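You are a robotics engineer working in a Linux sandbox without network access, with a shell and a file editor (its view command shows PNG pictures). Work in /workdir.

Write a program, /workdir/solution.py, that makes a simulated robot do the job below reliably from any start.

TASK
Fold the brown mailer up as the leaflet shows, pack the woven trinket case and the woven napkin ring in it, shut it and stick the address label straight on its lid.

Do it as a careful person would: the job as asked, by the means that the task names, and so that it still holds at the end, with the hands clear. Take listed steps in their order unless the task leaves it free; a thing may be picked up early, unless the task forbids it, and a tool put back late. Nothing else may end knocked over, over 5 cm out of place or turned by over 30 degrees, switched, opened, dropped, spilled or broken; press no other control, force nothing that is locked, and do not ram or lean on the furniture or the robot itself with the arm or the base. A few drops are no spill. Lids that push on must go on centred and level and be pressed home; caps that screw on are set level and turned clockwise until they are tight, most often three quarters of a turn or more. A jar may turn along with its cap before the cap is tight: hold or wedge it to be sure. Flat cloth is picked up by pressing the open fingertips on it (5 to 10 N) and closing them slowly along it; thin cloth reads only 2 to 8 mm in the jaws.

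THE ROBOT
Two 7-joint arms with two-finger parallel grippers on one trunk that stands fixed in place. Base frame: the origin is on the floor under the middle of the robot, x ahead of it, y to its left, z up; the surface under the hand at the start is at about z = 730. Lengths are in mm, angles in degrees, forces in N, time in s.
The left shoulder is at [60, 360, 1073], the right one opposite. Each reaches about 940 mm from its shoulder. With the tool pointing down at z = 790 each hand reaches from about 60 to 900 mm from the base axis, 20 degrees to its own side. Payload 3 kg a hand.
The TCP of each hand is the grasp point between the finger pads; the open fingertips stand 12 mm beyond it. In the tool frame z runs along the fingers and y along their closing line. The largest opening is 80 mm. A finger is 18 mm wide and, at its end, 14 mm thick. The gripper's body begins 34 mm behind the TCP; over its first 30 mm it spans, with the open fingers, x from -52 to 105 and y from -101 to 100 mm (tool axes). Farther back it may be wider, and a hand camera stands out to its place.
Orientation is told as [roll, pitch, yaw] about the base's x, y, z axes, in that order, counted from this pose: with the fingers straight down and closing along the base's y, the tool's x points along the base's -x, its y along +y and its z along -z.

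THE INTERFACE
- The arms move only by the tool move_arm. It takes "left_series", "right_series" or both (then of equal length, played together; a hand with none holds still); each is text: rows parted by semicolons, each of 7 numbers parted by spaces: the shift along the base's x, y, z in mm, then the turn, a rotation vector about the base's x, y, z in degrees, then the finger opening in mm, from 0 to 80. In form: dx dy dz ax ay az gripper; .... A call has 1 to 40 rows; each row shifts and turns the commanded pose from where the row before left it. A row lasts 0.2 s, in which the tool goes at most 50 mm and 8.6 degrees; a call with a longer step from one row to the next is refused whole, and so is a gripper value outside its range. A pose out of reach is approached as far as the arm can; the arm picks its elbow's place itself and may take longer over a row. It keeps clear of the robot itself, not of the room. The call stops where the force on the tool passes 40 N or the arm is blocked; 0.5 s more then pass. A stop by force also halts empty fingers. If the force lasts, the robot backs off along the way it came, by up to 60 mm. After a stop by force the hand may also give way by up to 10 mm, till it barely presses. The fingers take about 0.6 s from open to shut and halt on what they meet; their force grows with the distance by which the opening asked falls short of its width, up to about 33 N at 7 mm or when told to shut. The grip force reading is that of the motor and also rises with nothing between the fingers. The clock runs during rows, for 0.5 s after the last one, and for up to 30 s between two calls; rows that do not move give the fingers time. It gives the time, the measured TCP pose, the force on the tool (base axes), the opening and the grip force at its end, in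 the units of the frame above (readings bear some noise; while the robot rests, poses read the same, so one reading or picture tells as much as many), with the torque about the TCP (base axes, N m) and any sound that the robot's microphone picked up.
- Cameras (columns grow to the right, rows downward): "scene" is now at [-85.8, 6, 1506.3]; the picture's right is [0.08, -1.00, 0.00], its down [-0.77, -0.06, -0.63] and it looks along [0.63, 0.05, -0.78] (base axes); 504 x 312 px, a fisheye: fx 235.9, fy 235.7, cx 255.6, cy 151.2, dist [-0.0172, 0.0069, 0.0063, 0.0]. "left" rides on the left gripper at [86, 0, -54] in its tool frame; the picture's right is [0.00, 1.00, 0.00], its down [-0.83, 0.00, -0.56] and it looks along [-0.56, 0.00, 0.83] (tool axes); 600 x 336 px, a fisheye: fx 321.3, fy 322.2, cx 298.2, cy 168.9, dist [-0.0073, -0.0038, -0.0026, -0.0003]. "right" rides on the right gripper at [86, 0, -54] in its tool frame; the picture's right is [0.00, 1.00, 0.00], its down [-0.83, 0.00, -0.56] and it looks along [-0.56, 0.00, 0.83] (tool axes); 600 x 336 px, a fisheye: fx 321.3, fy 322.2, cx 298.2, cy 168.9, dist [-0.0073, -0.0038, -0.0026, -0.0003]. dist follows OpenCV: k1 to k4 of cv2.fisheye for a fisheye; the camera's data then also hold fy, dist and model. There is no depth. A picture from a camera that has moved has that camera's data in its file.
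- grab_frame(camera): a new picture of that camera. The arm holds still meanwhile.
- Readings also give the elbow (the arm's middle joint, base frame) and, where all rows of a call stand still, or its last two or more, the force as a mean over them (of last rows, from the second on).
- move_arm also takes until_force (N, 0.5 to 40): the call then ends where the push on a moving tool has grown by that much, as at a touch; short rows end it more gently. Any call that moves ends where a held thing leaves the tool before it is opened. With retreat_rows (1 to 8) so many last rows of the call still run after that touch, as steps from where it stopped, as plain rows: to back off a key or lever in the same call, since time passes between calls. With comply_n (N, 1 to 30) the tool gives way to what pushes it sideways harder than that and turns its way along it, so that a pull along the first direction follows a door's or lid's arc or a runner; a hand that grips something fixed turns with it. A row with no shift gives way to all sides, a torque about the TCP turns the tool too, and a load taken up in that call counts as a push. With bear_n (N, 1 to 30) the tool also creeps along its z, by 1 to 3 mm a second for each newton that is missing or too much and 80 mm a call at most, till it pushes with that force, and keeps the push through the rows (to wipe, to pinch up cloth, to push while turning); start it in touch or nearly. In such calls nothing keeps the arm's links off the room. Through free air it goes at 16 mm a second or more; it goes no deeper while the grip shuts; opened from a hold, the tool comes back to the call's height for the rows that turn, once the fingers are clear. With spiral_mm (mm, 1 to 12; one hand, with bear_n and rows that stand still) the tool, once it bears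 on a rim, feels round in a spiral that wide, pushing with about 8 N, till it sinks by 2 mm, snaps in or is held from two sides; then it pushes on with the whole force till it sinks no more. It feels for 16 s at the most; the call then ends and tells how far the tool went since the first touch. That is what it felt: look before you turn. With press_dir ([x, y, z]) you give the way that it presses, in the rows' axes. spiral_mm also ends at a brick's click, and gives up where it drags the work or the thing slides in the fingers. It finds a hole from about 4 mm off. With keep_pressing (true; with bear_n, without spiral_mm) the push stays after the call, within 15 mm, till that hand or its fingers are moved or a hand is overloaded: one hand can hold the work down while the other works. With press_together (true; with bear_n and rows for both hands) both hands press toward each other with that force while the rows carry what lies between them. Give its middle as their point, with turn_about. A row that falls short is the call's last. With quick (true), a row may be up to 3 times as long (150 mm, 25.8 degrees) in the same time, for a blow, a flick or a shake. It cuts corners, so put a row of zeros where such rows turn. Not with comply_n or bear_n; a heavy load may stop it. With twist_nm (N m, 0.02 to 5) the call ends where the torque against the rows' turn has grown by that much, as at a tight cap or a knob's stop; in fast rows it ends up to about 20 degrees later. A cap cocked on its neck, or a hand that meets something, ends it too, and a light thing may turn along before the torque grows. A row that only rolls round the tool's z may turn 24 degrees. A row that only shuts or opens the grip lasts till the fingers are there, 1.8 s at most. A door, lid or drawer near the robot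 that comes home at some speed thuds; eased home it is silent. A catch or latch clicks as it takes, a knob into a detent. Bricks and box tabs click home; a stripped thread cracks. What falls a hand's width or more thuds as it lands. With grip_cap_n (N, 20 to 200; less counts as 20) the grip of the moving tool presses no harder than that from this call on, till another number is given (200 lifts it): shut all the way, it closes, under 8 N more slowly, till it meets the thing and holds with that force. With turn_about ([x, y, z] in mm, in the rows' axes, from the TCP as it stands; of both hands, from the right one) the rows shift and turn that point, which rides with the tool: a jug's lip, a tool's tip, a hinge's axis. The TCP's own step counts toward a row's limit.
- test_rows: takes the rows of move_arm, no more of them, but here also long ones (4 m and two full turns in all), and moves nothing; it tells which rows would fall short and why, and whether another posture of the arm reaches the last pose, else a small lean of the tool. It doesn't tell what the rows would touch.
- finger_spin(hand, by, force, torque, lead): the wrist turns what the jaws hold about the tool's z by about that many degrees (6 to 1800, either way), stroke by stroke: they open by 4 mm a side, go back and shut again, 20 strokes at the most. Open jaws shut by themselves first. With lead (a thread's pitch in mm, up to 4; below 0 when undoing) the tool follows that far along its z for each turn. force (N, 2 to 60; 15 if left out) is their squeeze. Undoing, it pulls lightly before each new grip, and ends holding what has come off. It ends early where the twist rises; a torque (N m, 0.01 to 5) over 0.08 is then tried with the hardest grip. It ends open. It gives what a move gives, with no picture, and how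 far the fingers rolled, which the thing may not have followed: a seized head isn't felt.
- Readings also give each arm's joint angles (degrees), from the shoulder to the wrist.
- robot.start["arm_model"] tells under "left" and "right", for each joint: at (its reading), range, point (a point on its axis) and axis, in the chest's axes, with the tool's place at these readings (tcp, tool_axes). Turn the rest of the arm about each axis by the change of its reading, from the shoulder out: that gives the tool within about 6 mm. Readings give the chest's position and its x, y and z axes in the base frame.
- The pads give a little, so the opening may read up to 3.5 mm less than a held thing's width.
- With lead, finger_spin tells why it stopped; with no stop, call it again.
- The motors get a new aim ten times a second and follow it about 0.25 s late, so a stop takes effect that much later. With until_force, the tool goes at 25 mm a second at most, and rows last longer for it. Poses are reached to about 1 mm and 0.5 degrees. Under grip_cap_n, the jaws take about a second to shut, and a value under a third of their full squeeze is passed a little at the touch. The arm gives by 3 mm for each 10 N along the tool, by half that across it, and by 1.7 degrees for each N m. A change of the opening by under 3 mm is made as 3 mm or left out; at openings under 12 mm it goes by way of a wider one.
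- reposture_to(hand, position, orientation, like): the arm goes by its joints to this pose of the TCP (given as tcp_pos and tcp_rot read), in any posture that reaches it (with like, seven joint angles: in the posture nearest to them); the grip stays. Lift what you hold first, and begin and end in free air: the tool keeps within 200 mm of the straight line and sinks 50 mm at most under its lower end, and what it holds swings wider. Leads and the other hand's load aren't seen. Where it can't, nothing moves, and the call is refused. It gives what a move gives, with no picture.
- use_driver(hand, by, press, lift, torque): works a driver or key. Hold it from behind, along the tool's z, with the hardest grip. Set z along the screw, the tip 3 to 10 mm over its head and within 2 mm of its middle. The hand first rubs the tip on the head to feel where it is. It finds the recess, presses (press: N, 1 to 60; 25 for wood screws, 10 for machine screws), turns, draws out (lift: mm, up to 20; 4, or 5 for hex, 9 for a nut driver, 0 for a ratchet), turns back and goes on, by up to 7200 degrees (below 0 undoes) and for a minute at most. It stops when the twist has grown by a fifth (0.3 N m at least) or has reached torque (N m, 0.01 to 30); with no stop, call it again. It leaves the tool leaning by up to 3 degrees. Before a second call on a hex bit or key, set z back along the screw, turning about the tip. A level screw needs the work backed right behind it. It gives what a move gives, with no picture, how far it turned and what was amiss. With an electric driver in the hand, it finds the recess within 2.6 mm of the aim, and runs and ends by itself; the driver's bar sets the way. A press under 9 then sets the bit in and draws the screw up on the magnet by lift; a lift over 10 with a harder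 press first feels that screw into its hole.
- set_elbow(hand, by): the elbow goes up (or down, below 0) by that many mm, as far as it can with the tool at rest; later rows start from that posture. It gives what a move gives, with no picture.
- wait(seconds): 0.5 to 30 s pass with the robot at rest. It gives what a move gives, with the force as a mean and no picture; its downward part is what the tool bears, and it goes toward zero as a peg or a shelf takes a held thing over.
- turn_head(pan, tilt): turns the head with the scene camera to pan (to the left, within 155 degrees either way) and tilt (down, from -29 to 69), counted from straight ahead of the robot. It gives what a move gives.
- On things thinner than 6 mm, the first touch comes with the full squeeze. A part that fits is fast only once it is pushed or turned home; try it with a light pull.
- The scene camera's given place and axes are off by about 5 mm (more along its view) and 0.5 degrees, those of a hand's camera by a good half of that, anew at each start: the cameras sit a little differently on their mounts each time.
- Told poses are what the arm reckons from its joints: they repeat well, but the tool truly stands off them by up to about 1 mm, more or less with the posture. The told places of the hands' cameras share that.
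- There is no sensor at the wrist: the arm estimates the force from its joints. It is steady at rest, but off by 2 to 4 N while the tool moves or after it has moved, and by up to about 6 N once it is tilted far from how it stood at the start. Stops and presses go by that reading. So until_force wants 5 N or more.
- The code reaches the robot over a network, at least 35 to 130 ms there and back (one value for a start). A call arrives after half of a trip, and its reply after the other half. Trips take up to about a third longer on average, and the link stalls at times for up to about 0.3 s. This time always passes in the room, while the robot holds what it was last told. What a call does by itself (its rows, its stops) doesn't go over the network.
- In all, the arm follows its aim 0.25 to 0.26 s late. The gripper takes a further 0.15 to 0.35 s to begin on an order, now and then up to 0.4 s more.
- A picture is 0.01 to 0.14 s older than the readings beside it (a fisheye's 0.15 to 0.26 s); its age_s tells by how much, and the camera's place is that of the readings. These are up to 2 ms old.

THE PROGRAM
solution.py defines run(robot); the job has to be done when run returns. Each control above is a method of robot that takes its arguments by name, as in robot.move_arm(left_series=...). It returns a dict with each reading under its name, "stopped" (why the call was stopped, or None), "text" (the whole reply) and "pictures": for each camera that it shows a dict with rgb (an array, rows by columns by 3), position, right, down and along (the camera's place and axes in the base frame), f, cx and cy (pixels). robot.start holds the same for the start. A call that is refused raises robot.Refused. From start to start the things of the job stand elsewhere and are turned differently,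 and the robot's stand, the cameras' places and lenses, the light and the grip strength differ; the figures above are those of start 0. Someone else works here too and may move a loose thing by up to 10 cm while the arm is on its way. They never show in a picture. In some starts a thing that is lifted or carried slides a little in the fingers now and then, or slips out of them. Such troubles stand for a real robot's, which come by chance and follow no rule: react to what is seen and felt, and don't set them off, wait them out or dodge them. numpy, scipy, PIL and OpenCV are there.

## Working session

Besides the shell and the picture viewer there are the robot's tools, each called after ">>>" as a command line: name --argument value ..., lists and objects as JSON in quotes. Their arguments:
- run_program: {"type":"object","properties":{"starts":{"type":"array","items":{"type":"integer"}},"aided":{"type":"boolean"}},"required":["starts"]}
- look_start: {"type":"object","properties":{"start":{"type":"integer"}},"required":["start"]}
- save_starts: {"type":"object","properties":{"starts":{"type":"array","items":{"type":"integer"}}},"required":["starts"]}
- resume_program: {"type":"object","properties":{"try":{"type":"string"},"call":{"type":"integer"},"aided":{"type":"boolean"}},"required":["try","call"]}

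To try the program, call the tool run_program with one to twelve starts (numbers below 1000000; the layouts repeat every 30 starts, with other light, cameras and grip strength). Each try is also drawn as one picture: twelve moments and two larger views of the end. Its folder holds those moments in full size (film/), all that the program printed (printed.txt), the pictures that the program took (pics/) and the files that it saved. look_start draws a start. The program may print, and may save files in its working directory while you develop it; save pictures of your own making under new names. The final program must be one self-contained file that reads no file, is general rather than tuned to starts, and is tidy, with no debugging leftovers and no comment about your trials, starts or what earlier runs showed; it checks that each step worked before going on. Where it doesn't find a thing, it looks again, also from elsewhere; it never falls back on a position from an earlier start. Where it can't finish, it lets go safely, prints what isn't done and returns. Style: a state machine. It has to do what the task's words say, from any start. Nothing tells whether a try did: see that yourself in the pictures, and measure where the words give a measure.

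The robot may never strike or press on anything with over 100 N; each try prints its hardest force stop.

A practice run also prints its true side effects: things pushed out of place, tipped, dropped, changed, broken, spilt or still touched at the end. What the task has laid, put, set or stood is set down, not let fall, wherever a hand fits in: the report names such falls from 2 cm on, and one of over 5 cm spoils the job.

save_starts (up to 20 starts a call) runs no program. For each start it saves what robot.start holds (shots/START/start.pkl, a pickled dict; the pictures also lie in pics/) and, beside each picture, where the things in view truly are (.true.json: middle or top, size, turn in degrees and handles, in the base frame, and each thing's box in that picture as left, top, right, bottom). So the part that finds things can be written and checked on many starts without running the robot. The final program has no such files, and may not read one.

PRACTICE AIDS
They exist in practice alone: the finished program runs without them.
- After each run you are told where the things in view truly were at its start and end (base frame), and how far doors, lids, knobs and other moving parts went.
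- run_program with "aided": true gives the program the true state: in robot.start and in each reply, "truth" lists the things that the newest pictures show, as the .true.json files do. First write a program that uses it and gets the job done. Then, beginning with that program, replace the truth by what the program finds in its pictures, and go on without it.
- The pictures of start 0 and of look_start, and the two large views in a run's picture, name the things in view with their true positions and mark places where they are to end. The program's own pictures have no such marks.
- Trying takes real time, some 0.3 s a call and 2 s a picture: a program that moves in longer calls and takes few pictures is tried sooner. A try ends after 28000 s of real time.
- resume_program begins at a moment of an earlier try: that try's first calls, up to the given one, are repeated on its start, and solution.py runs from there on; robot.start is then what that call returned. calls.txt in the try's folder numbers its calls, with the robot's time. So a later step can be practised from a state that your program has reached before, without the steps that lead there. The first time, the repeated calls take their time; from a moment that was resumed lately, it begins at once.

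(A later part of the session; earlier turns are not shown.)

```bash
cd /workdir/fin; cat p3.py
```

```text
# ---------------------------------------------------------------- moving

TIP = 12.3                  # the fingertips lie this far beyond the TCP
LOW_EDGE = vec(-9, 0, TIP)  # the fingertips' edge on the side away from the camera
TOOL_DOWN = np.diag([-1.0, 1.0, -1.0])
GIVE = 0.3                  # the arm gives by so many mm for each N along the tool
HIGH = 240.0                # the TCP passes over everything at this height
UPPER_ARM, FOREARM = 2, 4   # the joints that roll them
WRIST = 5                   # where this joint passes zero, the wrist flips over
EASY_POSTURE = vec(0, 15, 0, 135, 0, 40, -60)

Pose = namedtuple("Pose", "at axes gap", defaults=(None, None, None))   # None keeps what was
Leg = namedtuple("Leg", "poses step turn", defaults=(45, 8))            # mm and degrees a row


def upright(camera=0, lean=0, toward=0):
    """Tool axes with the fingers down; camera and toward (of the lean) are angles from u."""
    x = vec(cos(camera), sin(camera), 0)
    return rot((-sin(toward), cos(toward), 0), lean) @ np.column_stack([x, np.cross(x, W), -W])


def pose(point, axes, gap=None, part=(0, 0, TIP)):
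    """The pose that brings a part of the hand (in tool axes) to a point."""
    return Pose(vec(*point) - axes @ vec(*part), axes, gap)


def shifted(start, *shift):
    return start._replace(at=start.at + shift)


def sided(side, right):
    """A pose of the right hand as it is, or its mirror image for the left hand."""
    flip = vec(side, 1, 1)
    return Pose(None if right.at is None else right.at * flip,
                None if right.axes is None else right.axes * flip[:, None] * (1, side, 1),
                right.gap)


def placed(frame, local):
    """A pose within a frame, told in the base frame."""
    return Pose(None if local.at is None else frame.to_base(local.at),
                None if local.axes is None else frame.axes @ local.axes, local.gap)


def gaps_early(poses):
    """The fingers follow late, so each pose asks for the next one's opening."""
    return [this._replace(gap=after.gap) for this, after in zip(poses, poses[1:] + poses[-1:])]


def dwell(seconds, gap=None):
    return Leg([Pose(gap=gap)] * round(seconds / 0.2))


def turn_between(axes, other):
    return Rotation.from_matrix(other @ axes.T).as_rotvec(degrees=True)


def in_rows(start, leg):
    """The poses of a leg, filled in so that no step from one to the next is too long."""
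    rows = []
    for goal in leg.poses:
        goal = Pose(*(old if new is None else new for old, new in zip(start, goal)))
        shift, turn = goal.at - start.at, turn_between(start.axes, goal.axes)
        steps = max(np.linalg.norm(shift) / leg.step, np.linalg.norm(turn) / leg.turn)
        count = max(1, math.ceil(steps - 1e-6))
        for share in np.arange(1, count + 1) / count:
            turned = Rotation.from_rotvec(turn * share, degrees=True).as_matrix()
            rows.append(Pose(start.at + shift * share, turned @ start.axes, goal.gap))
        start = goal
    return rows


def as_text(start, rows):
    steps = [(*(row.at - before.at), *turn_between(before.axes, row.axes), row.gap)
             for before, row in zip([start] + rows, rows)]
    return "; ".join(" ".join(f"{value:.3f}" for value in step) for step in steps)


def arm_at(model, angles):
    """The tool's pose in the chest's frame, and each joint's point and axis."""
    turn, shift, joints = np.eye(3), np.zeros(3), []
    for point, axis, change in zip(model["point"], model["axis"], angles - vec(*model["at"])):
        point, axis = turn @ point + shift, turn @ axis
        joints.append((point, axis))
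        step = rot(axis, change)
        turn, shift = step @ turn, step @ (shift - point) + point
    return Pose(turn @ model["tcp"] + shift, turn @ np.transpose(model["tool_axes"])), joints


def ease_along(model, goals, angles):
    """How far the joints stay from their ends while they follow poses by the least moves."""
    low, high = np.array(model["range"], float).T
    low[WRIST], ease = -5, np.inf
    for goal in goals:
        for _ in range(2):
            (at, axes, _), joints = arm_at(model, angles)
            rates = [[*np.cross(axis, at - point) / 1000, *axis] for point, axis in joints]
            miss = [*np.degrees(goal.at - at) / 1000, *turn_between(axes, goal.axes)]
            angles = angles + miss @ np.linalg.pinv(rates)
        ease = min(ease, *(angles - low), *(high - angles))
    return ease


def solve_joints(model, goal, seed, kept):
    """Joint angles for a pose in the chest's frame, and their room to the joints' ends.

    They are sought from seed on; the joint with the index kept stays near its angle there.
    """
    low, high = np.transpose(model["range"])

    def miss(angles):
        (at, axes, _), _ = arm_at(model, angles)
        cramp = 4 * np.exp(-np.minimum(angles - low, high - angles) / 12)
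        return [*(at - goal.at), *5 * turn_between(axes, goal.axes),
                (angles[kept] - seed[kept]) / 20, *cramp]

    found = optimize.least_squares(miss, np.clip(seed, low + 1, high - 1), bounds=(low, high),
                                   ftol=1e-3, max_nfev=80)
    room = np.minimum(found.x - low, high - found.x).min()
    return found.x, room - np.linalg.norm(found.fun[:6])


class Arms:
    """Moves the hands through poses that are told in self.frame."""

    def __init__(self, robot):
        self.robot = robot
        self.readings = dict(robot.start)
        self.models = {side: robot.start["arm_model"][HAND[side]] for side in HAND}
        self.frame = ROOM
        self.clicks = 0
        self.aim = {side: Pose(gap=80) for side in HAND}
        self.resync(*HAND)

    def call(self, control, **arguments):
        try:
            reply = getattr(self.robot, control)(**arguments)
        except self.robot.Refused as refusal:
            raise Trouble(f"{control} was refused: {refusal}") from refusal
        self.readings.update(reply)
        self.clicks += len(re.findall("heard:.*click", reply["text"]))
        return reply

    def reading(self, side, name):
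        return np.array(self.readings[f"{HAND[side]}_{name}"], float)

    def gap(self, side):
        return float(self.reading(side, "finger_gap"))

    def measured(self, side):
        turn = Rotation.from_euler("xyz", self.reading(side, "tcp_rot"), degrees=True)
        return Pose(self.reading(side, "tcp_pos"), turn.as_matrix() @ TOOL_DOWN, self.gap(side))

    def resync(self, *sides):
        """Take the measured poses for the commanded ones."""
        for side in sides:
            self.aim[side] = self.measured(side)._replace(gap=self.aim[side].gap)

    def aimed(self, side):
        at, axes, gap = self.aim[side]
        return Pose(self.frame.to_local(at), self.frame.axes.T @ axes, gap)

    def point(self, side, part=(0, 0, TIP)):
        """Where a part of the hand is measured to be."""
        at, axes, _ = self.measured(side)
        return self.frame.to_local(at + axes @ part)

    def _rows(self, side, leg):
        poses = [placed(self.frame, local) for local in leg.poses]
        return in_rows(self.aim[side], leg._replace(poses=poses))

    def move(self, legs, **options):
        """Play a leg for each side given, together. Tells whether a touch ended it."""
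        paths = {side: self._rows(side, leg) for side, leg in legs.items()}
        while any(paths.values()):
            count = min(40, max(map(len, paths.values())))
            series = {}
            for side, path in paths.items():
                path += [(path or [self.aim[side]])[-1]] * (count - len(path))
                series[f"{HAND[side]}_series"] = as_text(self.aim[side], path[:count])
                self.aim[side] = path[count - 1]
            reply = self.call("move_arm", **series, **options)
            stopped = reply["stopped"] or ""
            missed = re.search(r"out of reach.*short by ([\d.]+) mm and ([\d.]+)", reply["text"])
            if stopped or missed:
                self.resync(*paths)
            if "as was asked" in stopped or ("until_force" in options and "force" in stopped):
                return True
            if "left the tool" in stopped:
                count = int(re.search(r"stopped in row (\d+)", reply["text"]).group(1)) - 1
            elif stopped or (missed and max(map(float, missed.groups())) > 4):
                raise Trouble(stopped or missed.group(0))
            paths = {side: in_rows(self.aim[side], Leg(path[count:], 49, 8.5))
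                     for side, path in paths.items()}
        return False

    def go(self, side, *poses, step=45, **options):
        return self.move({side: Leg(poses, step)}, **options)

    def shift(self, side, *shift, step=45):
        self.go(side, shifted(self.aimed(side), *shift), step=step)

    def play(self, side, legs, **options):
        """Play the legs of a motion that is written for the right hand."""
        for leg in legs:
            poses = [sided(side, right) for right in leg.poses]
            self.move({side: leg._replace(poses=poses)}, **options)

    def feel_down(self, side, height, step=4):
        """Lower the fingertips toward a height. Gives theirs if they touch on the way."""
        goal = shifted(self.aimed(side), 0, 0, height - self.point(side)[2])
        return self.point(side)[2] if self.go(side, goal, step=step, until_force=7) else None

    def skim(self, legs):
        """Play legs just over the table, minding the fingertips' height as they go.

        Ends early where a finger rides up on something. Gives the index of the last poses.
        """
        lifts, count = dict.fromkeys(legs, 0.0), len(legs[1].poses)
        for first in range(0, count, 2):
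            parts = {side: leg.poses[first:first + 2] for side, leg in legs.items()}
            touched = self.move({side: Leg([shifted(each, 0, 0, lifts[side]) for each in part], 12)
                                 for side, part in parts.items()}, until_force=15)
            heights = {side: self.point(side, LOW_EDGE)[2] for side in legs}
            print("   skim", vec(*heights.values()), vec(*lifts.values()), touched)  # DEV
            if touched and min(heights.values()) > 0.9:
                raise Trouble("a hand met something")
            if first > 2 and max(heights.values()) > CARD - 0.2:
                break
            for side, part in parts.items():
                lifts[side] += 0.6 * ((part[-1].at + part[-1].axes @ LOW_EDGE)[2] - heights[side])
        return min(first + 1, count - 1)

    def bear(self, side, force, seconds, gap=None, **options):
        """Press along the fingers. Leave the press by let_up."""
        self.move({side: dwell(seconds, gap)}, bear_n=force, **options)
        self.resync(side)

    def let_up(self, side, *shift):
        self.shift(side, *shift, step=8)
        self.resync(side)

    def _motion(self, side, legs):
        return self._rows(side, Leg([sided(side, right) for leg in legs for right in leg.poses]))

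    def reaches(self, side, legs):
        """Whether the arm could play a motion from where it stands."""
        rows = self._motion(side, legs)
        rows = rows[::-math.ceil(len(rows) / 40)][::-1]
        reply = self.call("test_rows", **{f"{HAND[side]}_series": as_text(self.aim[side], rows)})
        return "fall short" not in reply["text"]

    def route(self, side, goal, height=HIGH):
        """Poses up to a height, across and down. The wrist turns by way of its middle."""
        start = self.aimed(side)
        height = max(height, goal.at[2])
        first = vec(*start.at[:2], max(height, start.at[2]))
        last = vec(*goal.at[:2], height)
        middle = self.frame.axes.T @ ROOM.axes @ sided(side, Pose(axes=upright())).axes
        turns = [turn_between(middle, axes) for axes in (start.axes, goal.axes)]
        across = [Pose(first + (last - first) * share,
                       Rotation.from_rotvec(turns[0] + (turns[1] - turns[0]) * share,
                                            degrees=True).as_matrix() @ middle, goal.gap)
                  for share in (0.5, 1)]
        return [Pose(first), *across, goal]

    def travel(self, goals, height=HIGH, twist=10):
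        """Take hands to their goals; two that move together swing apart on the way."""
        routes = {side: self.route(side, goal, height) for side, goal in goals.items()}
        bow = 0 if len(routes) < 2 else (420 - routes[1][1].at[0] + routes[-1][1].at[0]) / 2
        if bow > 60:
            self.move({side: Leg([route.pop(0), shifted(route.pop(0), side * bow, 0, 0)])
                       for side, route in routes.items()})
        self.move({side: Leg(route) for side, route in routes.items()})
        for side in goals:
            self.untwist(side, twist)

    def from_chest(self, goal):
        chest = np.array(self.readings["chest axes"])
        return Pose(chest @ (goal.at - self.readings["chest position"]), chest @ goal.axes)

    def joints_for(self, side, local, seed, kept=UPPER_ARM):
        goal = self.from_chest(placed(self.frame, local))
        return solve_joints(self.models[side], goal, seed, kept)

    def twisted(self, side, twist, joint=UPPER_ARM):
        """An easy posture for the present pose with a joint at the angle twist, and its room."""
        now = self.reading(side, "joint angles")
        seed = vec(now[0] + now[2], 15, 0, 135, 0, 40, now[4] + now[6])
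        seed[[joint, 0 if joint == UPPER_ARM else 6]] += twist, -twist
        return self.joints_for(side, self.aimed(side), seed, joint)

    def reposture(self, side, local, angles):
        at, axes, _ = placed(self.frame, local)
        turn = Rotation.from_matrix(axes @ TOOL_DOWN).as_euler("xyz", degrees=True)
        reply = self.call("reposture_to", hand=HAND[side], position=at.tolist(),
                          orientation=turn.tolist(), like=angles.tolist())
        self.aim[side] = Pose(at, axes, self.aim[side].gap)
        if reply["stopped"]:
            self.resync(side)

    def untwist(self, side, twist, stride=50, joint=UPPER_ARM):
        """Undo what the joints have drifted, and roll one of them to the angle twist.

        The hand strays on the way, the less the shorter the joints' strides are.
        """
        now, here = self.reading(side, "joint angles"), self.aimed(side)
        goal, room = self.twisted(side, twist, joint)
        steps = math.ceil((abs(goal - now).max() - 12) / stride) if room > 0 else 0
        with contextlib.suppress(Trouble):
            for angles in np.linspace(now, goal, steps + 1)[1:]:
                self.reposture(side, here, angles)

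    def limber(self, side, legs, later=()):
        """In free air, swing the elbow to where the arm plays a motion, and a later one, easily."""
        way = [self.from_chest(row) for row in self._motion(side, [*legs, *later])]

        def merit(twist):
            ease = ease_along(self.models[side], way, self.twisted(side, twist)[0])
            print("   ease", twist, round(ease))  # DEV
            return min(ease, 15) - abs(twist) / 20

        for twist in sorted(range(-45, 61, 15), key=merit, reverse=True):
            self.untwist(side, twist, stride=25)
            if self.reaches(side, legs):
                return
        self.untwist(side, 0, stride=25)
        self.make_way(side, legs, strides=3)

    def make_way(self, side, legs, strides=8):
        """Roll the wrist that bulges more toward the other outward, till a motion fits in."""
        for _ in range(strides):
            if self.reaches(side, legs):
                break
            arm = max(HAND, key=lambda each: self.reading(each, "joint angles")[FOREARM])
            seed = self.reading(arm, "joint angles") + (0, 0, 0, 0, -10, 0, 10)
            here = self.aimed(arm)
            self.reposture(arm, here, self.joints_for(arm, here, seed, FOREARM)[0])

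    def rise(self, side):
        """Straight up to the passing height, or by the joints if one is at its end."""
        here = self.aimed(side)
        goal = shifted(here, 0, 0, max(0, HIGH - here.at[2]))
        if self.reaches(side, [Leg([sided(side, goal)])]):
            self.go(side, goal, step=20)
        else:
            self.reposture(side, goal, self.joints_for(side, goal, EASY_POSTURE)[0])
        self.resync(side)

    def rest(self, *sides):
        """Take hands out of the way."""
        frame, self.frame = self.frame, ROOM
        try:
            self.travel({side: sided(side, Pose(vec(440, 520, 290), upright(), 80))
                         for side in sides})
        finally:
            self.frame = frame
```

```bash
cd /workdir/fin; cat p6.py
```

```text
# ---------------------------------------------------------------- the job

SKIM = 1.2                  # fingertips this high over the table meet the edge of the card
CARRIER = -1                # the left hand carries the things
GRIP_W = 10.0               # the fingertips' height over the foot of a thing in them
WRIST_OUT = -15.0           # this roll keeps the holder's wrist out of the other hand's way
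PACK_V = -8.0
IN_MAILER = vec(85, 50)
TRAY_PLAY = 20, 10          # so far off its place, in mm and degrees, the tray is left be
SHUT_FIT = 0.62             # a lid that gapes leaves fewer of the box's edges in place
ONE_WALL, TWO_WALLS = (1.5, 4.5), (7.5, 11.5)       # what the shut jaws read
WING_AND_LID, ONE_LABEL = (4.2, 8.0), (0.15, 1.5)
EAR_SPOTS = grid((120, 126, 132), (-56, 62), (30, 38, 46))
BESIDE_PARCEL = np.vstack([grid(np.arange(-70, 71, 10), (-66, -78), [50]),
                           grid((-112, 112), np.arange(-40, 41, 10), [50])])


def check(holds, complaint):
    if not holds:
        raise Trouble(complaint)


def within(value, limits):
    return limits[0] <= value <= limits[1]


def around(place, reach):
    return [np.arange(-reach, reach + 0.5) + middle for middle in place]


class Job:
    """The state machine. Each state is a method that checks its work and names the next."""

    STEPS = {"finding the things": ("survey", "calibrate"),
             "folding the mailer up": ("find_blank", "make_room", "bring_to_brink", "raise_walls",
                                       "right_ears", "left_ears", "left_wall", "right_wall"),
             "packing": ("pack",),
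             "shutting the lid": ("fold_lid", "shut_lid", "retake_lid"),
             "sticking the label on": ("take_label", "stick_label")}
    AFTER_TROUBLE = {"make_room": "find_blank", "bring_to_brink": "find_blank",
                     "raise_walls": "find_blank", "shut_lid": "retake_lid"}
    TRIES = 5
    VISITS = 14

    def __init__(self, robot):
        self.arms = Arms(robot)
        self.mounts = {}
        self.table = self.mailer = self.brink = self.work = self.shutting = None
        self.holder = None      # the side of the hand that holds the front wall
        self.carried = None
        self.swing = 0

    def run(self, state="survey"):
        visits, failures = Counter(), Counter()
        while state and visits[state] < self.VISITS:
            visits[state] += 1
            try:
                state = getattr(self, state)()
            except Trouble as trouble:
                print(f"{state}: {trouble}")
                failures[state] += 1
                if failures[state] >= self.TRIES:
                    break
                self.withdraw(*(side for side in HAND if side != self.holder))
                state = self.AFTER_TROUBLE.get(state, state)
        self.withdraw(*HAND)
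        with contextlib.suppress(Trouble):
            self.arms.rest(*HAND)
        undone = list(itertools.dropwhile(lambda step: state not in self.STEPS[step], self.STEPS))
        print("Not done: " + ", ".join(undone) if undone else "The mailer is packed and labelled.")

    def withdraw(self, *sides):
        """Set down what is carried, ease the jaws open and rise."""
        arms = self.arms
        for side in sides:
            with contextlib.suppress(Trouble):
                if self.carried and side == CARRIER:
                    self.carried = None
                    arms.feel_down(side, GRIP_W - 5)
                if arms.gap(side) > 1:
                    arms.go(side, Pose(gap=min(80, arms.gap(side) + 15)))
                arms.rise(side)

    # ------------------------------------------------------------ looking

    def look(self, *cameras):
        self.arms.call("wait", seconds=0.5)
        return [Shot(camera, self.arms.call("grab_frame", camera=camera)["pictures"][camera],
                     self.mounts.get(camera)) for camera in cameras]

    def views(self):
        """Pictures of the whole table, from one place after another."""
        self.arms.rest(*HAND)
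        for pan, tilt in ((0, 52), (25, 52), (-25, 52), (0, 35)):
            self.arms.call("turn_head", pan=pan, tilt=tilt)
            yield from self.look("scene")
        yield from self.look(LEFT, RIGHT)

    def seek(self, name, finder, *shots):
        """What a finder makes of the shots at hand or, failing that, of new views."""
        for shot in itertools.chain(shots, self.views()):
            found = finder(shot)
            if found is not None:
                return found
        raise Trouble(f"the {name} is nowhere to be seen")

    def whole_table(self, cell):
        return (np.arange(self.table.edge - 10, self.table.edge + 520, cell),
                np.arange(-640, 640, cell))

    def seek_mailer(self, shape, *shots):
        def finder(shot):
            frame, quality = fit([shot], shape, search(shot, shape, guesses))
            return frame if quality > GOOD_FIT else None

        if shape is BLANK:
            guesses = [Frame(self.table.edge + 220, y, yaw).moved(0, -50)
                       for y in (-80, 80) for yaw in range(0, 360, 24)]
        else:
            moves = grid((-80, 0, 80), (-60, 60), (-20, 20))
            guesses = [self.mailer.moved(*move) for move in moves]
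        self.mailer = self.seek("mailer", finder, *shots)

    def seek_thing(self, thing, *shots):
        self.table.things[thing] = self.seek(
            thing.name, lambda shot: find_thing(shot, thing, *self.whole_table(2.0)), *shots)

    def seek_label(self, *shots):
        self.table.label = self.seek(
            "label", lambda shot: fit_label(shot, *self.whole_table(4.0)), *shots)

    def sight_mailer(self, shape, shots, least=GOOD_FIT):
        """Find the mailer anew in close shots. Tells whether it was there."""
        frame, quality = fit_together(shots, shape, self.mailer)
        if quality < least:
            guesses = [self.mailer.moved(turn=turn) for turn in (0, -20, 20)]
            frame, quality = fit_together(shots, shape, search(shots[0], shape, guesses))
        if quality >= least:
            self.mailer = frame
        return quality >= least

    def locate(self, shape, goals):
        """Find the mailer from the given poses, again if it has moved far. Gives the shots."""
        for _ in range(3):
            self.arms.frame = expected = self.mailer
            self.arms.travel(goals)
            shots = self.look(*(HAND[side] for side in goals))
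            if not self.sight_mailer(shape, shots):
                self.seek_mailer(shape)
            elif self.mailer.near(expected, 30, 12):
                self.arms.frame = self.mailer
                return shots
        raise Trouble("the mailer can't be made out")

    def locate_held(self, side):
        """Find the held mailer by the flap on the free hand's side. Gives the shot."""
        self.arms.frame = self.mailer
        self.arms.untwist(-side, WRIST_OUT, stride=10, joint=FOREARM)
        for dv in (0, -30):
            self.arms.go(side, sided(side, shifted(OVER_FLAP, 0, dv, 0)))
            shots = self.look(HAND[side])
            frame, quality = fit(shots, RAISED[side], self.mailer, slack=(5, 3, 2))
            if quality >= GOOD_FIT:
                self.arms.frame = self.mailer = frame
                return shots[0]
        raise Trouble("the side flap can't be made out")

    def survey(self):
        scene = next(self.views())
        edge = self.seek("table's edge", lambda shot: front_edge(
            shot, np.arange(195, 560, 2.0), np.arange(-380, 380, 4.0),
            colour_mask(shot.rgb, "brown")), scene)
        self.table = Table(edge, left_end(scene, edge))
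        self.seek_mailer(BLANK, scene)
        self.table.leaflet = find_leaflet(scene, edge, self.mailer)
        for thing in THINGS:
            self.seek_thing(thing, scene)
        self.seek_label(scene)
        return "calibrate"

    def calibrate(self):
        """Learn how the hands' cameras sit, from opposite views of the blank."""
        self.arms.frame = ROOM
        u, v, _ = ROOM.to_local(self.mailer.moved(0, 60).origin)
        shots = []
        for way in (1, -1):
            self.arms.travel({side: Pose(vec(u + 160 * side, max(v + 110 * way, 430), 246),
                                         upright(90 * way), 80) for side in HAND})
            shots += self.look(LEFT, RIGHT)
        fits = [fit(pair, BLANK, self.mailer, calibrate=True) for pair in (shots[::2], shots[1::2])]
        if min(quality for _, quality in fits) < GOOD_FIT:
            self.seek_mailer(BLANK)
            raise Trouble("the blank isn't where it was")
        self.mailer = fits[0][0]
        self.mounts = {shot.camera: shot.mount for shot in shots}
        self.refine_table(shots)
        self.work = self.table.work_place()
        self.brink = self.table.brink_place(self.mailer, self.work)
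        self.shutting = self.table.shutting_place(self.work)
        return "make_room"

    def refine_table(self, shots):
        """The hands' cameras see the edge and the label more truly than the head does."""
        table = self.table
        edges = [front_edge(shot, np.arange(-34, 35, 2.0) + table.edge, np.arange(-380, 380, 4.0),
                            shot.silhouette(BLANK, self.mailer)) for shot in shots]
        edges = [edge for edge in edges if edge is not None]
        if edges:
            table.edge = float(np.median(edges))
        label, quality = max((fit([shot], LABEL, table.label, channel=brightness)
                              for shot in shots), key=lambda found: found[1])
        if quality >= GOOD_LABEL:
            table.label = label

    # ------------------------------------------------------------ carrying

    def pick(self, thing, tray=None):
        """Find a thing from close by, grip it and lift it. Leaves the arms in its frame."""
        arms, table = self.arms, self.table
        for _ in range(3):
            expected = table.things[thing]
            camera = table.grip_camera(thing, tray)
            arms.frame = Frame(*expected, SQUARE)
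            arms.travel({CARRIER: grip_pose(thing, (0, 0, 100), camera, thing.opening)})
            place = find_thing(*self.look(HAND[CARRIER]), thing, *around(expected, 130))
            if place is None:
                self.seek_thing(thing)
                continue
            table.things[thing] = place
            if np.linalg.norm(place - expected) < 20:
                break
        else:
            raise Trouble(f"the {thing.name} can't be made out")
        check(not tray or tray.near(table.tray_place(tray, thing), *TRAY_PLAY),
              f"the {thing.name} lies behind the lid")
        arms.frame = Frame(*place, SQUARE)
        arms.go(CARRIER, *(grip_pose(thing, (0, 0, w), camera) for w in (70, 32)))
        check(arms.feel_down(CARRIER, GRIP_W) is None, f"the fingers met the {thing.name}")
        arms.go(CARRIER, Pose(gap=0))
        check(within(arms.gap(CARRIER), thing.held), f"the jaws missed the {thing.name}")
        self.carried = thing
        self.carry(grip_pose(thing, (0, 0, GRIP_W + 30), camera), step=15)

    def carry(self, *poses, step=30):
        self.arms.go(CARRIER, *poses, step=step)
        self.check_carried()

    def check_carried(self):
        thing = self.carried
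        if not within(self.arms.gap(CARRIER), thing.held):
            self.carried = None
            self.table.things[thing] = self.arms.measured(CARRIER).at[:2]
            raise Trouble(f"the {thing.name} slipped out")

    def set_down(self, floor):
        """Lower what is carried till it stands at the given height, and let it go."""
        arms, thing = self.arms, self.carried
        height = arms.feel_down(CARRIER, floor + GRIP_W - 6)
        self.check_carried()
        if height is None or height > floor + GRIP_W + 10:
            arms.shift(CARRIER, 0, 0, 60, step=15)
            raise Trouble(f"the {thing.name} found no footing")
        self.carried = None
        self.table.things[thing] = arms.frame.to_base(arms.point(CARRIER, thing_part(thing)))[:2]
        inward = shifted(arms.aimed(CARRIER), 3 * np.sign(thing.grip), 0, 0)
        arms.go(CARRIER, inward._replace(gap=max(13, arms.gap(CARRIER) + 7)))
        arms.let_up(CARRIER, 0, 0, 24)
        arms.shift(CARRIER, 0, 0, 60)

    def find_blank(self):
        """See anew where the blank and the things about it are."""
        scene = next(self.views())
        self.seek_mailer(BLANK, scene)
        for thing in THINGS:
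            self.seek_thing(thing, scene)
        return "make_room"

    def make_room(self):
        """Move the things that lie where the blank or the hands will pass."""
        table = self.table
        busy = table.busy(self.mailer, self.brink, self.work)
        for thing in table.in_the_way(busy):
            parking = Frame(*table.parking_place(thing, busy), SQUARE)
            self.pick(thing)
            self.arms.frame = parking
            self.carry(grip_pose(thing, (0, 0, GRIP_W + 30)))
            self.carry(grip_pose(thing, (0, 0, GRIP_W + 14)))
            self.set_down(0)
        return "bring_to_brink"

    # ------------------------------------------------------------ folding

    def bring_to_brink(self):
        """Slide the blank, caged between the fingers, till it stands out over the edge."""
        arms = self.arms
        frames, holds = self.table.stroke(self.mailer, self.brink)
        print("   holds", holds, len(frames))  # DEV

        def cage(*stations):
            return {side: Leg([nook_pose(frame, *holds[side], slack, height)
                               for frame, slack, height in stations]) for side in HAND}

        arms.frame, expected = ROOM, self.mailer
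        arms.travel({side: leg.poses[0] for side, leg in cage((expected, 12, 150)).items()}, 162)
        if not self.sight_mailer(BLANK, self.look(LEFT, RIGHT)):
            return "find_blank"
        if not self.mailer.near(expected, 15, 6):
            return "make_room"
        arms.move(cage(*[(self.mailer, 12, w) for w in (100, 50, 20, 9)]))
        closing = [(self.mailer, *station) for station in (
            (12, 4), (11, 2.2), (10, SKIM), (8, SKIM), (4, SKIM), (1.5, SKIM))]
        stations = closing + [(frame, 1.5, SKIM) for frame in frames]
        self.mailer = stations[arms.skim(cage(*stations))][0]
        arms.move(cage((self.mailer, 5, 4), (self.mailer, 10, 30), (self.mailer, 10, 150)))
        if not self.sight_mailer(BLANK, self.look(LEFT, RIGHT)):
            return "find_blank"
        return "raise_walls" if self.table.at_brink(self.mailer, self.brink) else "make_room"

    def raise_walls(self):
        """Pin the back wall, lift the front edge till the floor stands, and crease both."""
        arms = self.arms
        arms.frame = expected = self.mailer
        roll = np.interp(self.mailer.x, (306, 318), (12, 18))
        over_edge = pose((LIFT_U, -70, 90), lift_pose(0, LIFT_REACH, roll).axes, 80)
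        arms.travel({-1: sided(-1, over_edge), 1: pin_pose(90)}, 162, twist=20)
        check(self.sight_mailer(BLANK, self.look(LEFT, RIGHT)), "the blank can't be made out")
        if not self.mailer.near(expected, 6, 3):
            return "make_room"
        arms.frame = self.mailer
        arms.move({-1: Leg([sided(-1, lift_pose(0, 169, roll))], 25), 1: Leg([pin_pose(8)], 25)})
        check(arms.go(1, pin_pose(-5), until_force=6), "the back wall wasn't felt")
        arms.bear(1, 18, 1.2, keep_pressing=True)
        touched = arms.go(-1, sided(-1, lift_pose(0, 153, roll)), step=3, until_force=5)
        ahead = arms.point(-1, (0, 0, 0))[1] - lift_pose(0, LIFT_REACH, roll).at[1]
        check(touched and abs(ahead) < 4.5, "the front edge wasn't felt")
        arms.frame = self.mailer = self.mailer.moved(0, ahead / 2)
        arms.play(-1, stand_floor_up(roll))
        check(within(arms.gap(-1), ONE_WALL), "the front wall isn't in the jaws")
        self.holder = -1
        arms.let_up(1, 0, 15, 20)
        arms.go(1, shifted(pin_pose(150), 60, 40, 0), ASIDE)
        standing, nearer = arms.aimed(-1), self.mailer.x - max(FAR, self.table.edge - 25)
        if nearer > 0 and not arms.reaches(-1, crease_walls(143)):
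            arms.frame = self.mailer = self.mailer.moved(0, -nearer)
            arms.go(-1, standing, step=15)
        bend = next((bend for bend in (143, 137, 131) if arms.reaches(-1, crease_walls(bend))), 125)
        print("   bend", bend)  # DEV
        arms.play(-1, crease_walls(bend))
        held = sided(-1, hold_pose(LIFT_U, 42.5))
        arms.go(-1, held, step=3)
        arms.frame = self.mailer = self.work
        arms.go(-1, held, step=15)
        arms.untwist(-1, WRIST_OUT, stride=10, joint=FOREARM)
        arms.go(-1, sided(-1, hold_pose(LIFT_U, 39)))
        check(within(arms.gap(-1), ONE_WALL), "the front wall slipped out")
        return "right_ears"

    def hold_front_wall(self, side, depth=39, gap=40, tip=4):
        """Let a hand take the front wall and bear lightly on it; the other lets go."""
        arms = self.arms
        if self.holder != side:
            arms.go(side, sided(side, hold_pose(150, 160, gap)))
            arms.untwist(side, 20)
            arms.make_way(side, take_front_wall(depth, gap, tip))
            arms.play(side, take_front_wall(depth, gap, tip))
            check(within(arms.gap(side), ONE_WALL), "the front wall isn't in the jaws")
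            arms.shift(side, 0, 0, -2.5)
            self.let_go()
            self.holder = side

    def let_go(self):
        if self.holder:
            self.arms.go(self.holder, Pose(gap=40))
            self.arms.shift(self.holder, 12 * self.holder, 0, 70)
            self.holder = None

    def fold_ears(self, side):
        """The holder bears hard meanwhile, or the mailer would turn in its jaws."""
        arms = self.arms
        self.hold_front_wall(-side)
        self.locate_held(side)
        *folding, leaving = fold_back_ear()
        arms.limber(side, fold_back_ear() + fold_front_ear())
        dip = np.clip(GIVE * (18 - arms.reading(-side, "wrist_force")[2]), 0.5, 4.5)
        arms.shift(-side, 0, 0, -dip)
        try:
            arms.play(side, folding)
            stayed = within(arms.gap(-side), ONE_WALL)
            print("   holder", arms.gap(-side), arms.reading(-side, "wrist_force"), arms.reading(-side, "torque"))  # DEV
            arms.play(side, [leaving, *fold_front_ear()])
        finally:
            arms.shift(-side, 0, 0, dip)
        check(stayed, "the mailer gave way")
        standing_out = brown_share(self.locate_held(side), EAR_SPOTS * (side, 1, 1),
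                                   RAISED[side], self.mailer)
        check(standing_out < 0.3, "an ear still stands out")

    def right_ears(self):
        self.fold_ears(1)
        return "left_ears"

    def left_ears(self):
        self.fold_ears(-1)
        self.arms.play(-1, straighten_back_wall())
        return "left_wall"

    def wedge_under_flap(self, side):
        """The holder tips the mailer so that the other hand gets its fingertips under the flap."""
        arms, held = self.arms, self.arms.aimed(-side)
        pivot = -side * SIDE_HINGE * U
        turns = [rot(V, -side * angle) for angle in np.linspace(0, 9, 7)]
        tipped = [Pose(pivot + turn @ (held.at - pivot), turn @ held.axes) for turn in turns]
        arms.go(side, sided(side, wedge_pose(250, 90)))
        arms.move({-side: Leg(tipped[1:]), side: Leg([sided(side, wedge_pose(230, 12))], 15)})
        arms.go(side, sided(side, wedge_pose(203, 12)), step=8)
        arms.go(-side, *tipped[-2::-1])

    def lock_wall(self, side):
        """Clamp the double wall and press it down till its tabs click into the floor.

        Only a light squeeze both holds the tabs over their slots and lets them slide in;
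        one more push with that squeeze after the click seats them.
        """
        arms = self.arms
        clicks = arms.clicks
        arms.play(side, [Leg([clamp_pose(19, 0, 86)] * 5)])
        for _ in range(3):
            outer = 95.7 - arms.gap(side) / 2
            arms.play(side, [Leg([clamp_pose(w, 0, outer) for w in np.linspace(19, 21.5, 6)])])
            if arms.gap(side) < TWO_WALLS[1]:
                break
        check(within(arms.gap(side), TWO_WALLS), "the inner wall isn't folded in")
        for gap in (7.5, 7, 8, 6.5, 7.5, 8.5):
            arms.play(side, [Leg([clamp_pose(20, 18)] * 3 + [clamp_pose(16, 18)])])
            arms.bear(side, 20, 1.2)
            arms.bear(side, 5, 1.2)
            arms.move({side: dwell(1.4, gap)})
            for _ in range(4):
                if arms.clicks == clicks:
                    arms.bear(side, 29, 1.6)
            seated = arms.clicks > clicks
            arms.bear(side, 29, 1.6)
            arms.bear(side, 28, 2.4, gap=13)
            arms.go(side, Pose(gap=18))
            arms.let_up(side, 0, 0, 12)
            if seated:
                break
        arms.go(side, Pose(gap=30))
        arms.shift(side, 0, 0, 70)
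        return arms.clicks > clicks

    def fold_side_wall(self, side):
        arms = self.arms
        self.hold_front_wall(-side)
        self.locate_held(side)
        arms.limber(side, raise_flap() + roll_flap_over())
        self.wedge_under_flap(side)
        arms.play(side, raise_flap() + roll_flap_over())
        check(self.lock_wall(side), "the side wall's tabs didn't click")

    def left_wall(self):
        self.fold_side_wall(-1)
        return "right_wall"

    def right_wall(self):
        self.fold_side_wall(1)
        self.let_go()
        self.arms.rest(1)
        return "pack"

    # ------------------------------------------------------------ packing and shutting

    def pack(self):
        """Look into the mailer and put in the first thing that isn't there."""
        arms = self.arms
        shot, = self.locate(TRAY, {CARRIER: OVER_TRAY})
        missing = [thing for thing in THINGS if not self.lies_in_mailer(thing, shot)]
        place = self.table.tray_place(self.mailer, missing[0]) if missing else self.shutting
        if not self.mailer.near(place, *TRAY_PLAY):
            self.slide_tray(place)
            return "pack"
        if not missing:
            return "fold_lid"
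        thing = missing[0]
        self.pick(thing, self.mailer)
        arms.frame = self.mailer
        over_spot = grip_pose(thing, (thing.spot, -25, 80))
        self.carry(*approach_tray(thing, arms.aimed(CARRIER)), over_spot)
        expected = self.mailer
        check(self.sight_mailer(TRAY, self.look(HAND[CARRIER]))
              and self.mailer.near(expected, 110, 30), "the mailer isn't where it was")
        arms.frame = self.mailer
        self.carry(*(grip_pose(thing, (thing.spot, PACK_V, w)) for w in (80, 45)), step=15)
        self.set_down(CARD)
        return "pack"

    def slide_tray(self, place):
        arms = self.arms
        self.hold_front_wall(-1, depth=46, gap=20, tip=0)
        try:
            arms.shift(-1, 0, 0, 3)
            held = arms.aimed(-1)
            arms.frame = self.mailer = place
            arms.go(-1, held, step=12)
        finally:
            self.let_go()

    def lies_in_mailer(self, thing, shot):
        place = find_thing(shot, thing, *around(self.mailer.origin[:2], 110), base=CARD)
        return place is not None and (abs(self.mailer.to_local((*place, 0))[:2]) < IN_MAILER).all()

    def follow_tray(self):
        """The right hand watches from aside how the mailer slides; it tells u only roughly."""
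        frame, quality = fit(self.look(RIGHT), TRAY, self.mailer, slack=(5, 8, 2))
        du, dv, turn = self.mailer.offset(frame)
        if quality >= GOOD_FIT:
            self.arms.frame = self.mailer = self.mailer.moved(du - np.clip(du, -8, 8), dv, turn)

    def fold_lid(self):
        """Fold the wings and the tuck flap in, and swing the lid half way down."""
        arms = self.arms
        arms.frame = self.mailer
        arms.travel({1: ASIDE}, twist=-5)
        self.hold_front_wall(-1, depth=46, gap=20, tip=0)
        arms.play(1, fold_wing())
        check(within(arms.gap(1), WING_AND_LID), "the right wing isn't in the jaws")
        arms.shift(1, 0, 0, -2)
        self.let_go()
        arms.shift(-1, -110, 0, 70)
        arms.limber(-1, fold_wing() + leave_wing() + fold_tuck(), swing_lid(4, 55) + tuck_lid_in())
        arms.play(-1, fold_wing())
        check(within(arms.gap(-1), WING_AND_LID), "the left wing isn't in the jaws")
        arms.play(-1, leave_wing() + fold_tuck())
        arms.play(1, leave_wing() + square_wing() + [Leg([ASIDE])])
        self.follow_tray()
        arms.play(-1, wedge_upright_lid())
        for first, last in ((4, 13), (13, 22), (22, 32), (32, 43), (43, 55)):
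            self.follow_tray()
            arms.play(-1, swing_lid(first, last))
        return "shut_lid"

    def shut_lid(self):
        arms = self.arms
        self.follow_tray()
        arms.play(-1, tuck_lid_in() + leave_lid())
        arms.travel({-1: OVER_PARCEL})
        shots = self.look(LEFT)
        check(self.sight_mailer(PARCEL, shots, SHUT_FIT)
              and brown_share(*shots, BESIDE_PARCEL, PARCEL, self.mailer) < 0.15,
              "the lid doesn't lie shut")
        return "take_label"

    def retake_lid(self):
        self.arms.frame = self.mailer
        self.arms.travel({-1: sided(-1, ASIDE), 1: ASIDE})
        self.sight_mailer(TRAY, self.look(LEFT, RIGHT), least=0.4)
        self.arms.frame = self.mailer
        self.arms.play(-1, wedge_leaning_lid() + swing_lid(40, 55))
        return "shut_lid"

    # ------------------------------------------------------------ labelling

    def pose_for_label(self):
        """Put the right arm in a posture from which it can peel the label. Gives that motion."""
        arms, ways = self.arms, []
        for roll, swing, seed in itertools.product((48, 42, 36), (0, -20, 20), PEELING_POSTURES):
            legs = peel_label(roll, swing)
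            angles, room = arms.joints_for(1, legs[0].poses[-1], seed)
            merit = min(room, 12) + roll - abs(swing) / 10 - seed[UPPER_ARM] / 15
            ways.append((merit, swing, legs, angles))
        for _, self.swing, legs, angles in sorted(ways, key=lambda way: -way[0])[:8]:
            first = legs[0].poses[0]
            print("   way", _, self.swing, angles)  # DEV
            with contextlib.suppress(Trouble):
                arms.reposture(1, first, arms.joints_for(1, first, angles)[0])
                if arms.reaches(1, legs):
                    return legs
        raise Trouble("the label is out of reach")

    def take_label(self):
        arms, table = self.arms, self.table
        if within(arms.gap(1), ONE_LABEL):
            return "stick_label"
        arms.frame = self.mailer
        arms.travel({-1: sided(-1, ASIDE)})
        for _ in range(3):
            arms.frame = expected = table.label
            arms.travel({1: OVER_LABEL})
            label = fit_label(*self.look(RIGHT), *around(expected.origin[:2], 170))
            if label is None:
                self.seek_label()
                continue
            table.label = label
            if label.near(expected, 25, 12):
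                break
        else:
            raise Trouble("the label can't be made out")
        arms.frame = table.label
        *coming, closing, peeling, lifting = self.pose_for_label()
        arms.play(1, coming)
        with contextlib.suppress(Trouble):      # the label may go taut as the jaws shut
            arms.play(1, [closing])
        arms.play(1, [peeling, lifting])
        check(within(arms.gap(1), ONE_LABEL), "the label isn't in the jaws")
        return "stick_label"

    def bring_label(self, goal):
        """Change to a posture for laying it. Where the joints find no way, start from nearer."""
        arms = self.arms
        start = arms.aimed(1).at
        for share in (0, 0.3, 0.6, 1):
            with contextlib.suppress(Trouble):
                arms.go(1, Pose(start + share * (goal.at - start) + (30 + 40 * share) * W))
            with contextlib.suppress(Trouble):
                return arms.reposture(1, goal, arms.joints_for(1, goal, LAYING_POSTURE)[0])
        return arms.go(1, goal)

    def stick_label(self):
        """Lay the label's far end on the lid, hold it there, let the near end go and dab it on."""
        arms = self.arms
        self.locate(PARCEL, {-1: OVER_PARCEL})
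        waiting = shifted(presser_pose(110, 170), -145, 0, 0)
        arms.travel({-1: waiting}, 200)
        self.bring_label(shifted(label_pose(40, self.swing), 0, 0, 90))
        arms.play(1, lay_label(self.swing))
        arms.go(-1, presser_pose(90, 88), presser_pose(36, 68))
        arms.go(-1, presser_pose(36, 60), step=4)
        arms.bear(-1, 8, 1, keep_pressing=True)
        arms.play(1, release_label(self.swing))
        arms.let_up(-1, 0, 4, 16)
        arms.go(-1, presser_pose(60, 110), waiting)
        arms.shift(1, 170, 30, 80)
        for dabbing in dab_label():
            arms.go(-1, *dabbing[:2])
            arms.go(-1, *dabbing[2:], until_force=12)
        arms.shift(-1, 0, 0, 20, step=8)
        shots = self.locate(PARCEL, {-1: OVER_PARCEL})
        spot = self.mailer.moved(*LABEL_SPOT)
        label, quality = fit(shots, STUCK_LABEL, spot, channel=brightness)
        if quality < GOOD_FIT or not label.near(spot, 20, 10):
            print("stick_label: the label isn't seen on its spot")
            return "take_label"
        return None


def run(robot):
    Job(robot).run()
```

```bash
cd /workdir/runs; ls 090_start107 090_start107/pics | head -70; cut -c1-220 090_start107/calls.txt | tail -75
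```

```text
090_start107:
calls.txt
film
film.png
pics
printed.txt
solution.py

090_start107/pics:
000_left.json
000_left.png
000_right.json
000_right.png
000_scene.json
000_scene.png
007_scene.json
007_scene.png
011_left.json
011_left.png
012_right.json
012_right.png
018_left.json
018_left.png
019_right.json
019_right.png
023_left.json
023_left.png
039_left.json
039_left.png
055_left.json
055_left.png
056_right.json
056_right.png
068_left.json
068_left.png
069_right.json
069_right.png
077_left.json
077_left.png
078_right.json
078_right.png
103_right.json
103_right.png
129_right.json
129_right.png
142_left.json
142_left.png
166_left.json
166_left.png
174_left.json
174_left.png
224_right.json
224_right.png
251_right.json
251_right.png
254_right.json
254_right.png
261_right.json
261_right.png
264_right.json
264_right.png
270_right.json
270_right.png
273_right.json
273_right.png
279_right.json
279_right.png
282_right.json
282_right.png
180 322.6 s move_arm
181 324.2 s move_arm
182 325.3 s move_arm
183 326.4 s reposture_to
184 327.4 s reposture_to
185 328.4 s reposture_to
186 329.4 s reposture_to
187 330.8 s move_arm
188 331.8 s wait
189 331.9 s grab_frame
190 333.9 s reposture_to
191 333.9 s test_rows
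192 335.4 s move_arm
193 337.2 s move_arm
194 338.6 s move_arm
195 340.3 s move_arm
196 344.5 s move_arm
197 345.8 s move_arm
198 349.4 s move_arm
199 352.3 s move_arm
200 354.1 s move_arm
201 355.6 s move_arm
202 357.5 s move_arm
203 358.7 s move_arm
204 359.9 s move_arm
205 361.5 s move_arm
206 363.2 s move_arm
207 365.0 s move_arm
208 366.7 s move_arm
209 367.9 s move_arm
210 367.9 s test_rows
211 370.6 s move_arm
212 373.8 s move_arm
213 374.8 s wait
214 374.9 s grab_frame
215 375.6 s move_arm
216 376.7 s wait
217 376.7 s grab_frame
218 377.5 s move_arm
219 377.5 s test_rows
220 378.7 s move_arm
221 379.6 s move_arm
222 380.7 s wait
223 380.8 s grab_frame
224 381.5 s move_arm
225 382.6 s wait
226 382.6 s grab_frame
227 383.4 s move_arm
228 383.4 s test_rows
229 384.6 s move_arm
230 385.6 s move_arm
231 386.6 s wait
232 386.7 s grab_frame
233 387.4 s move_arm
234 388.5 s wait
235 388.5 s grab_frame
236 389.3 s move_arm
237 389.4 s test_rows
238 390.5 s move_arm
239 391.5 s move_arm
240 392.6 s wait
241 392.6 s grab_frame
242 393.5 s move_arm
243 394.6 s wait
244 394.6 s grab_frame
245 396.2 s move_arm
246 396.2 s test_rows
247 399.1 s move_arm
248 399.9 s move_arm
249 399.9 s test_rows
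250 401.3 s move_arm
251 404.8 s move_arm
252 408.5 s reposture_to
253 410.2 s reposture_to
254 412.7 s reposture_to
```

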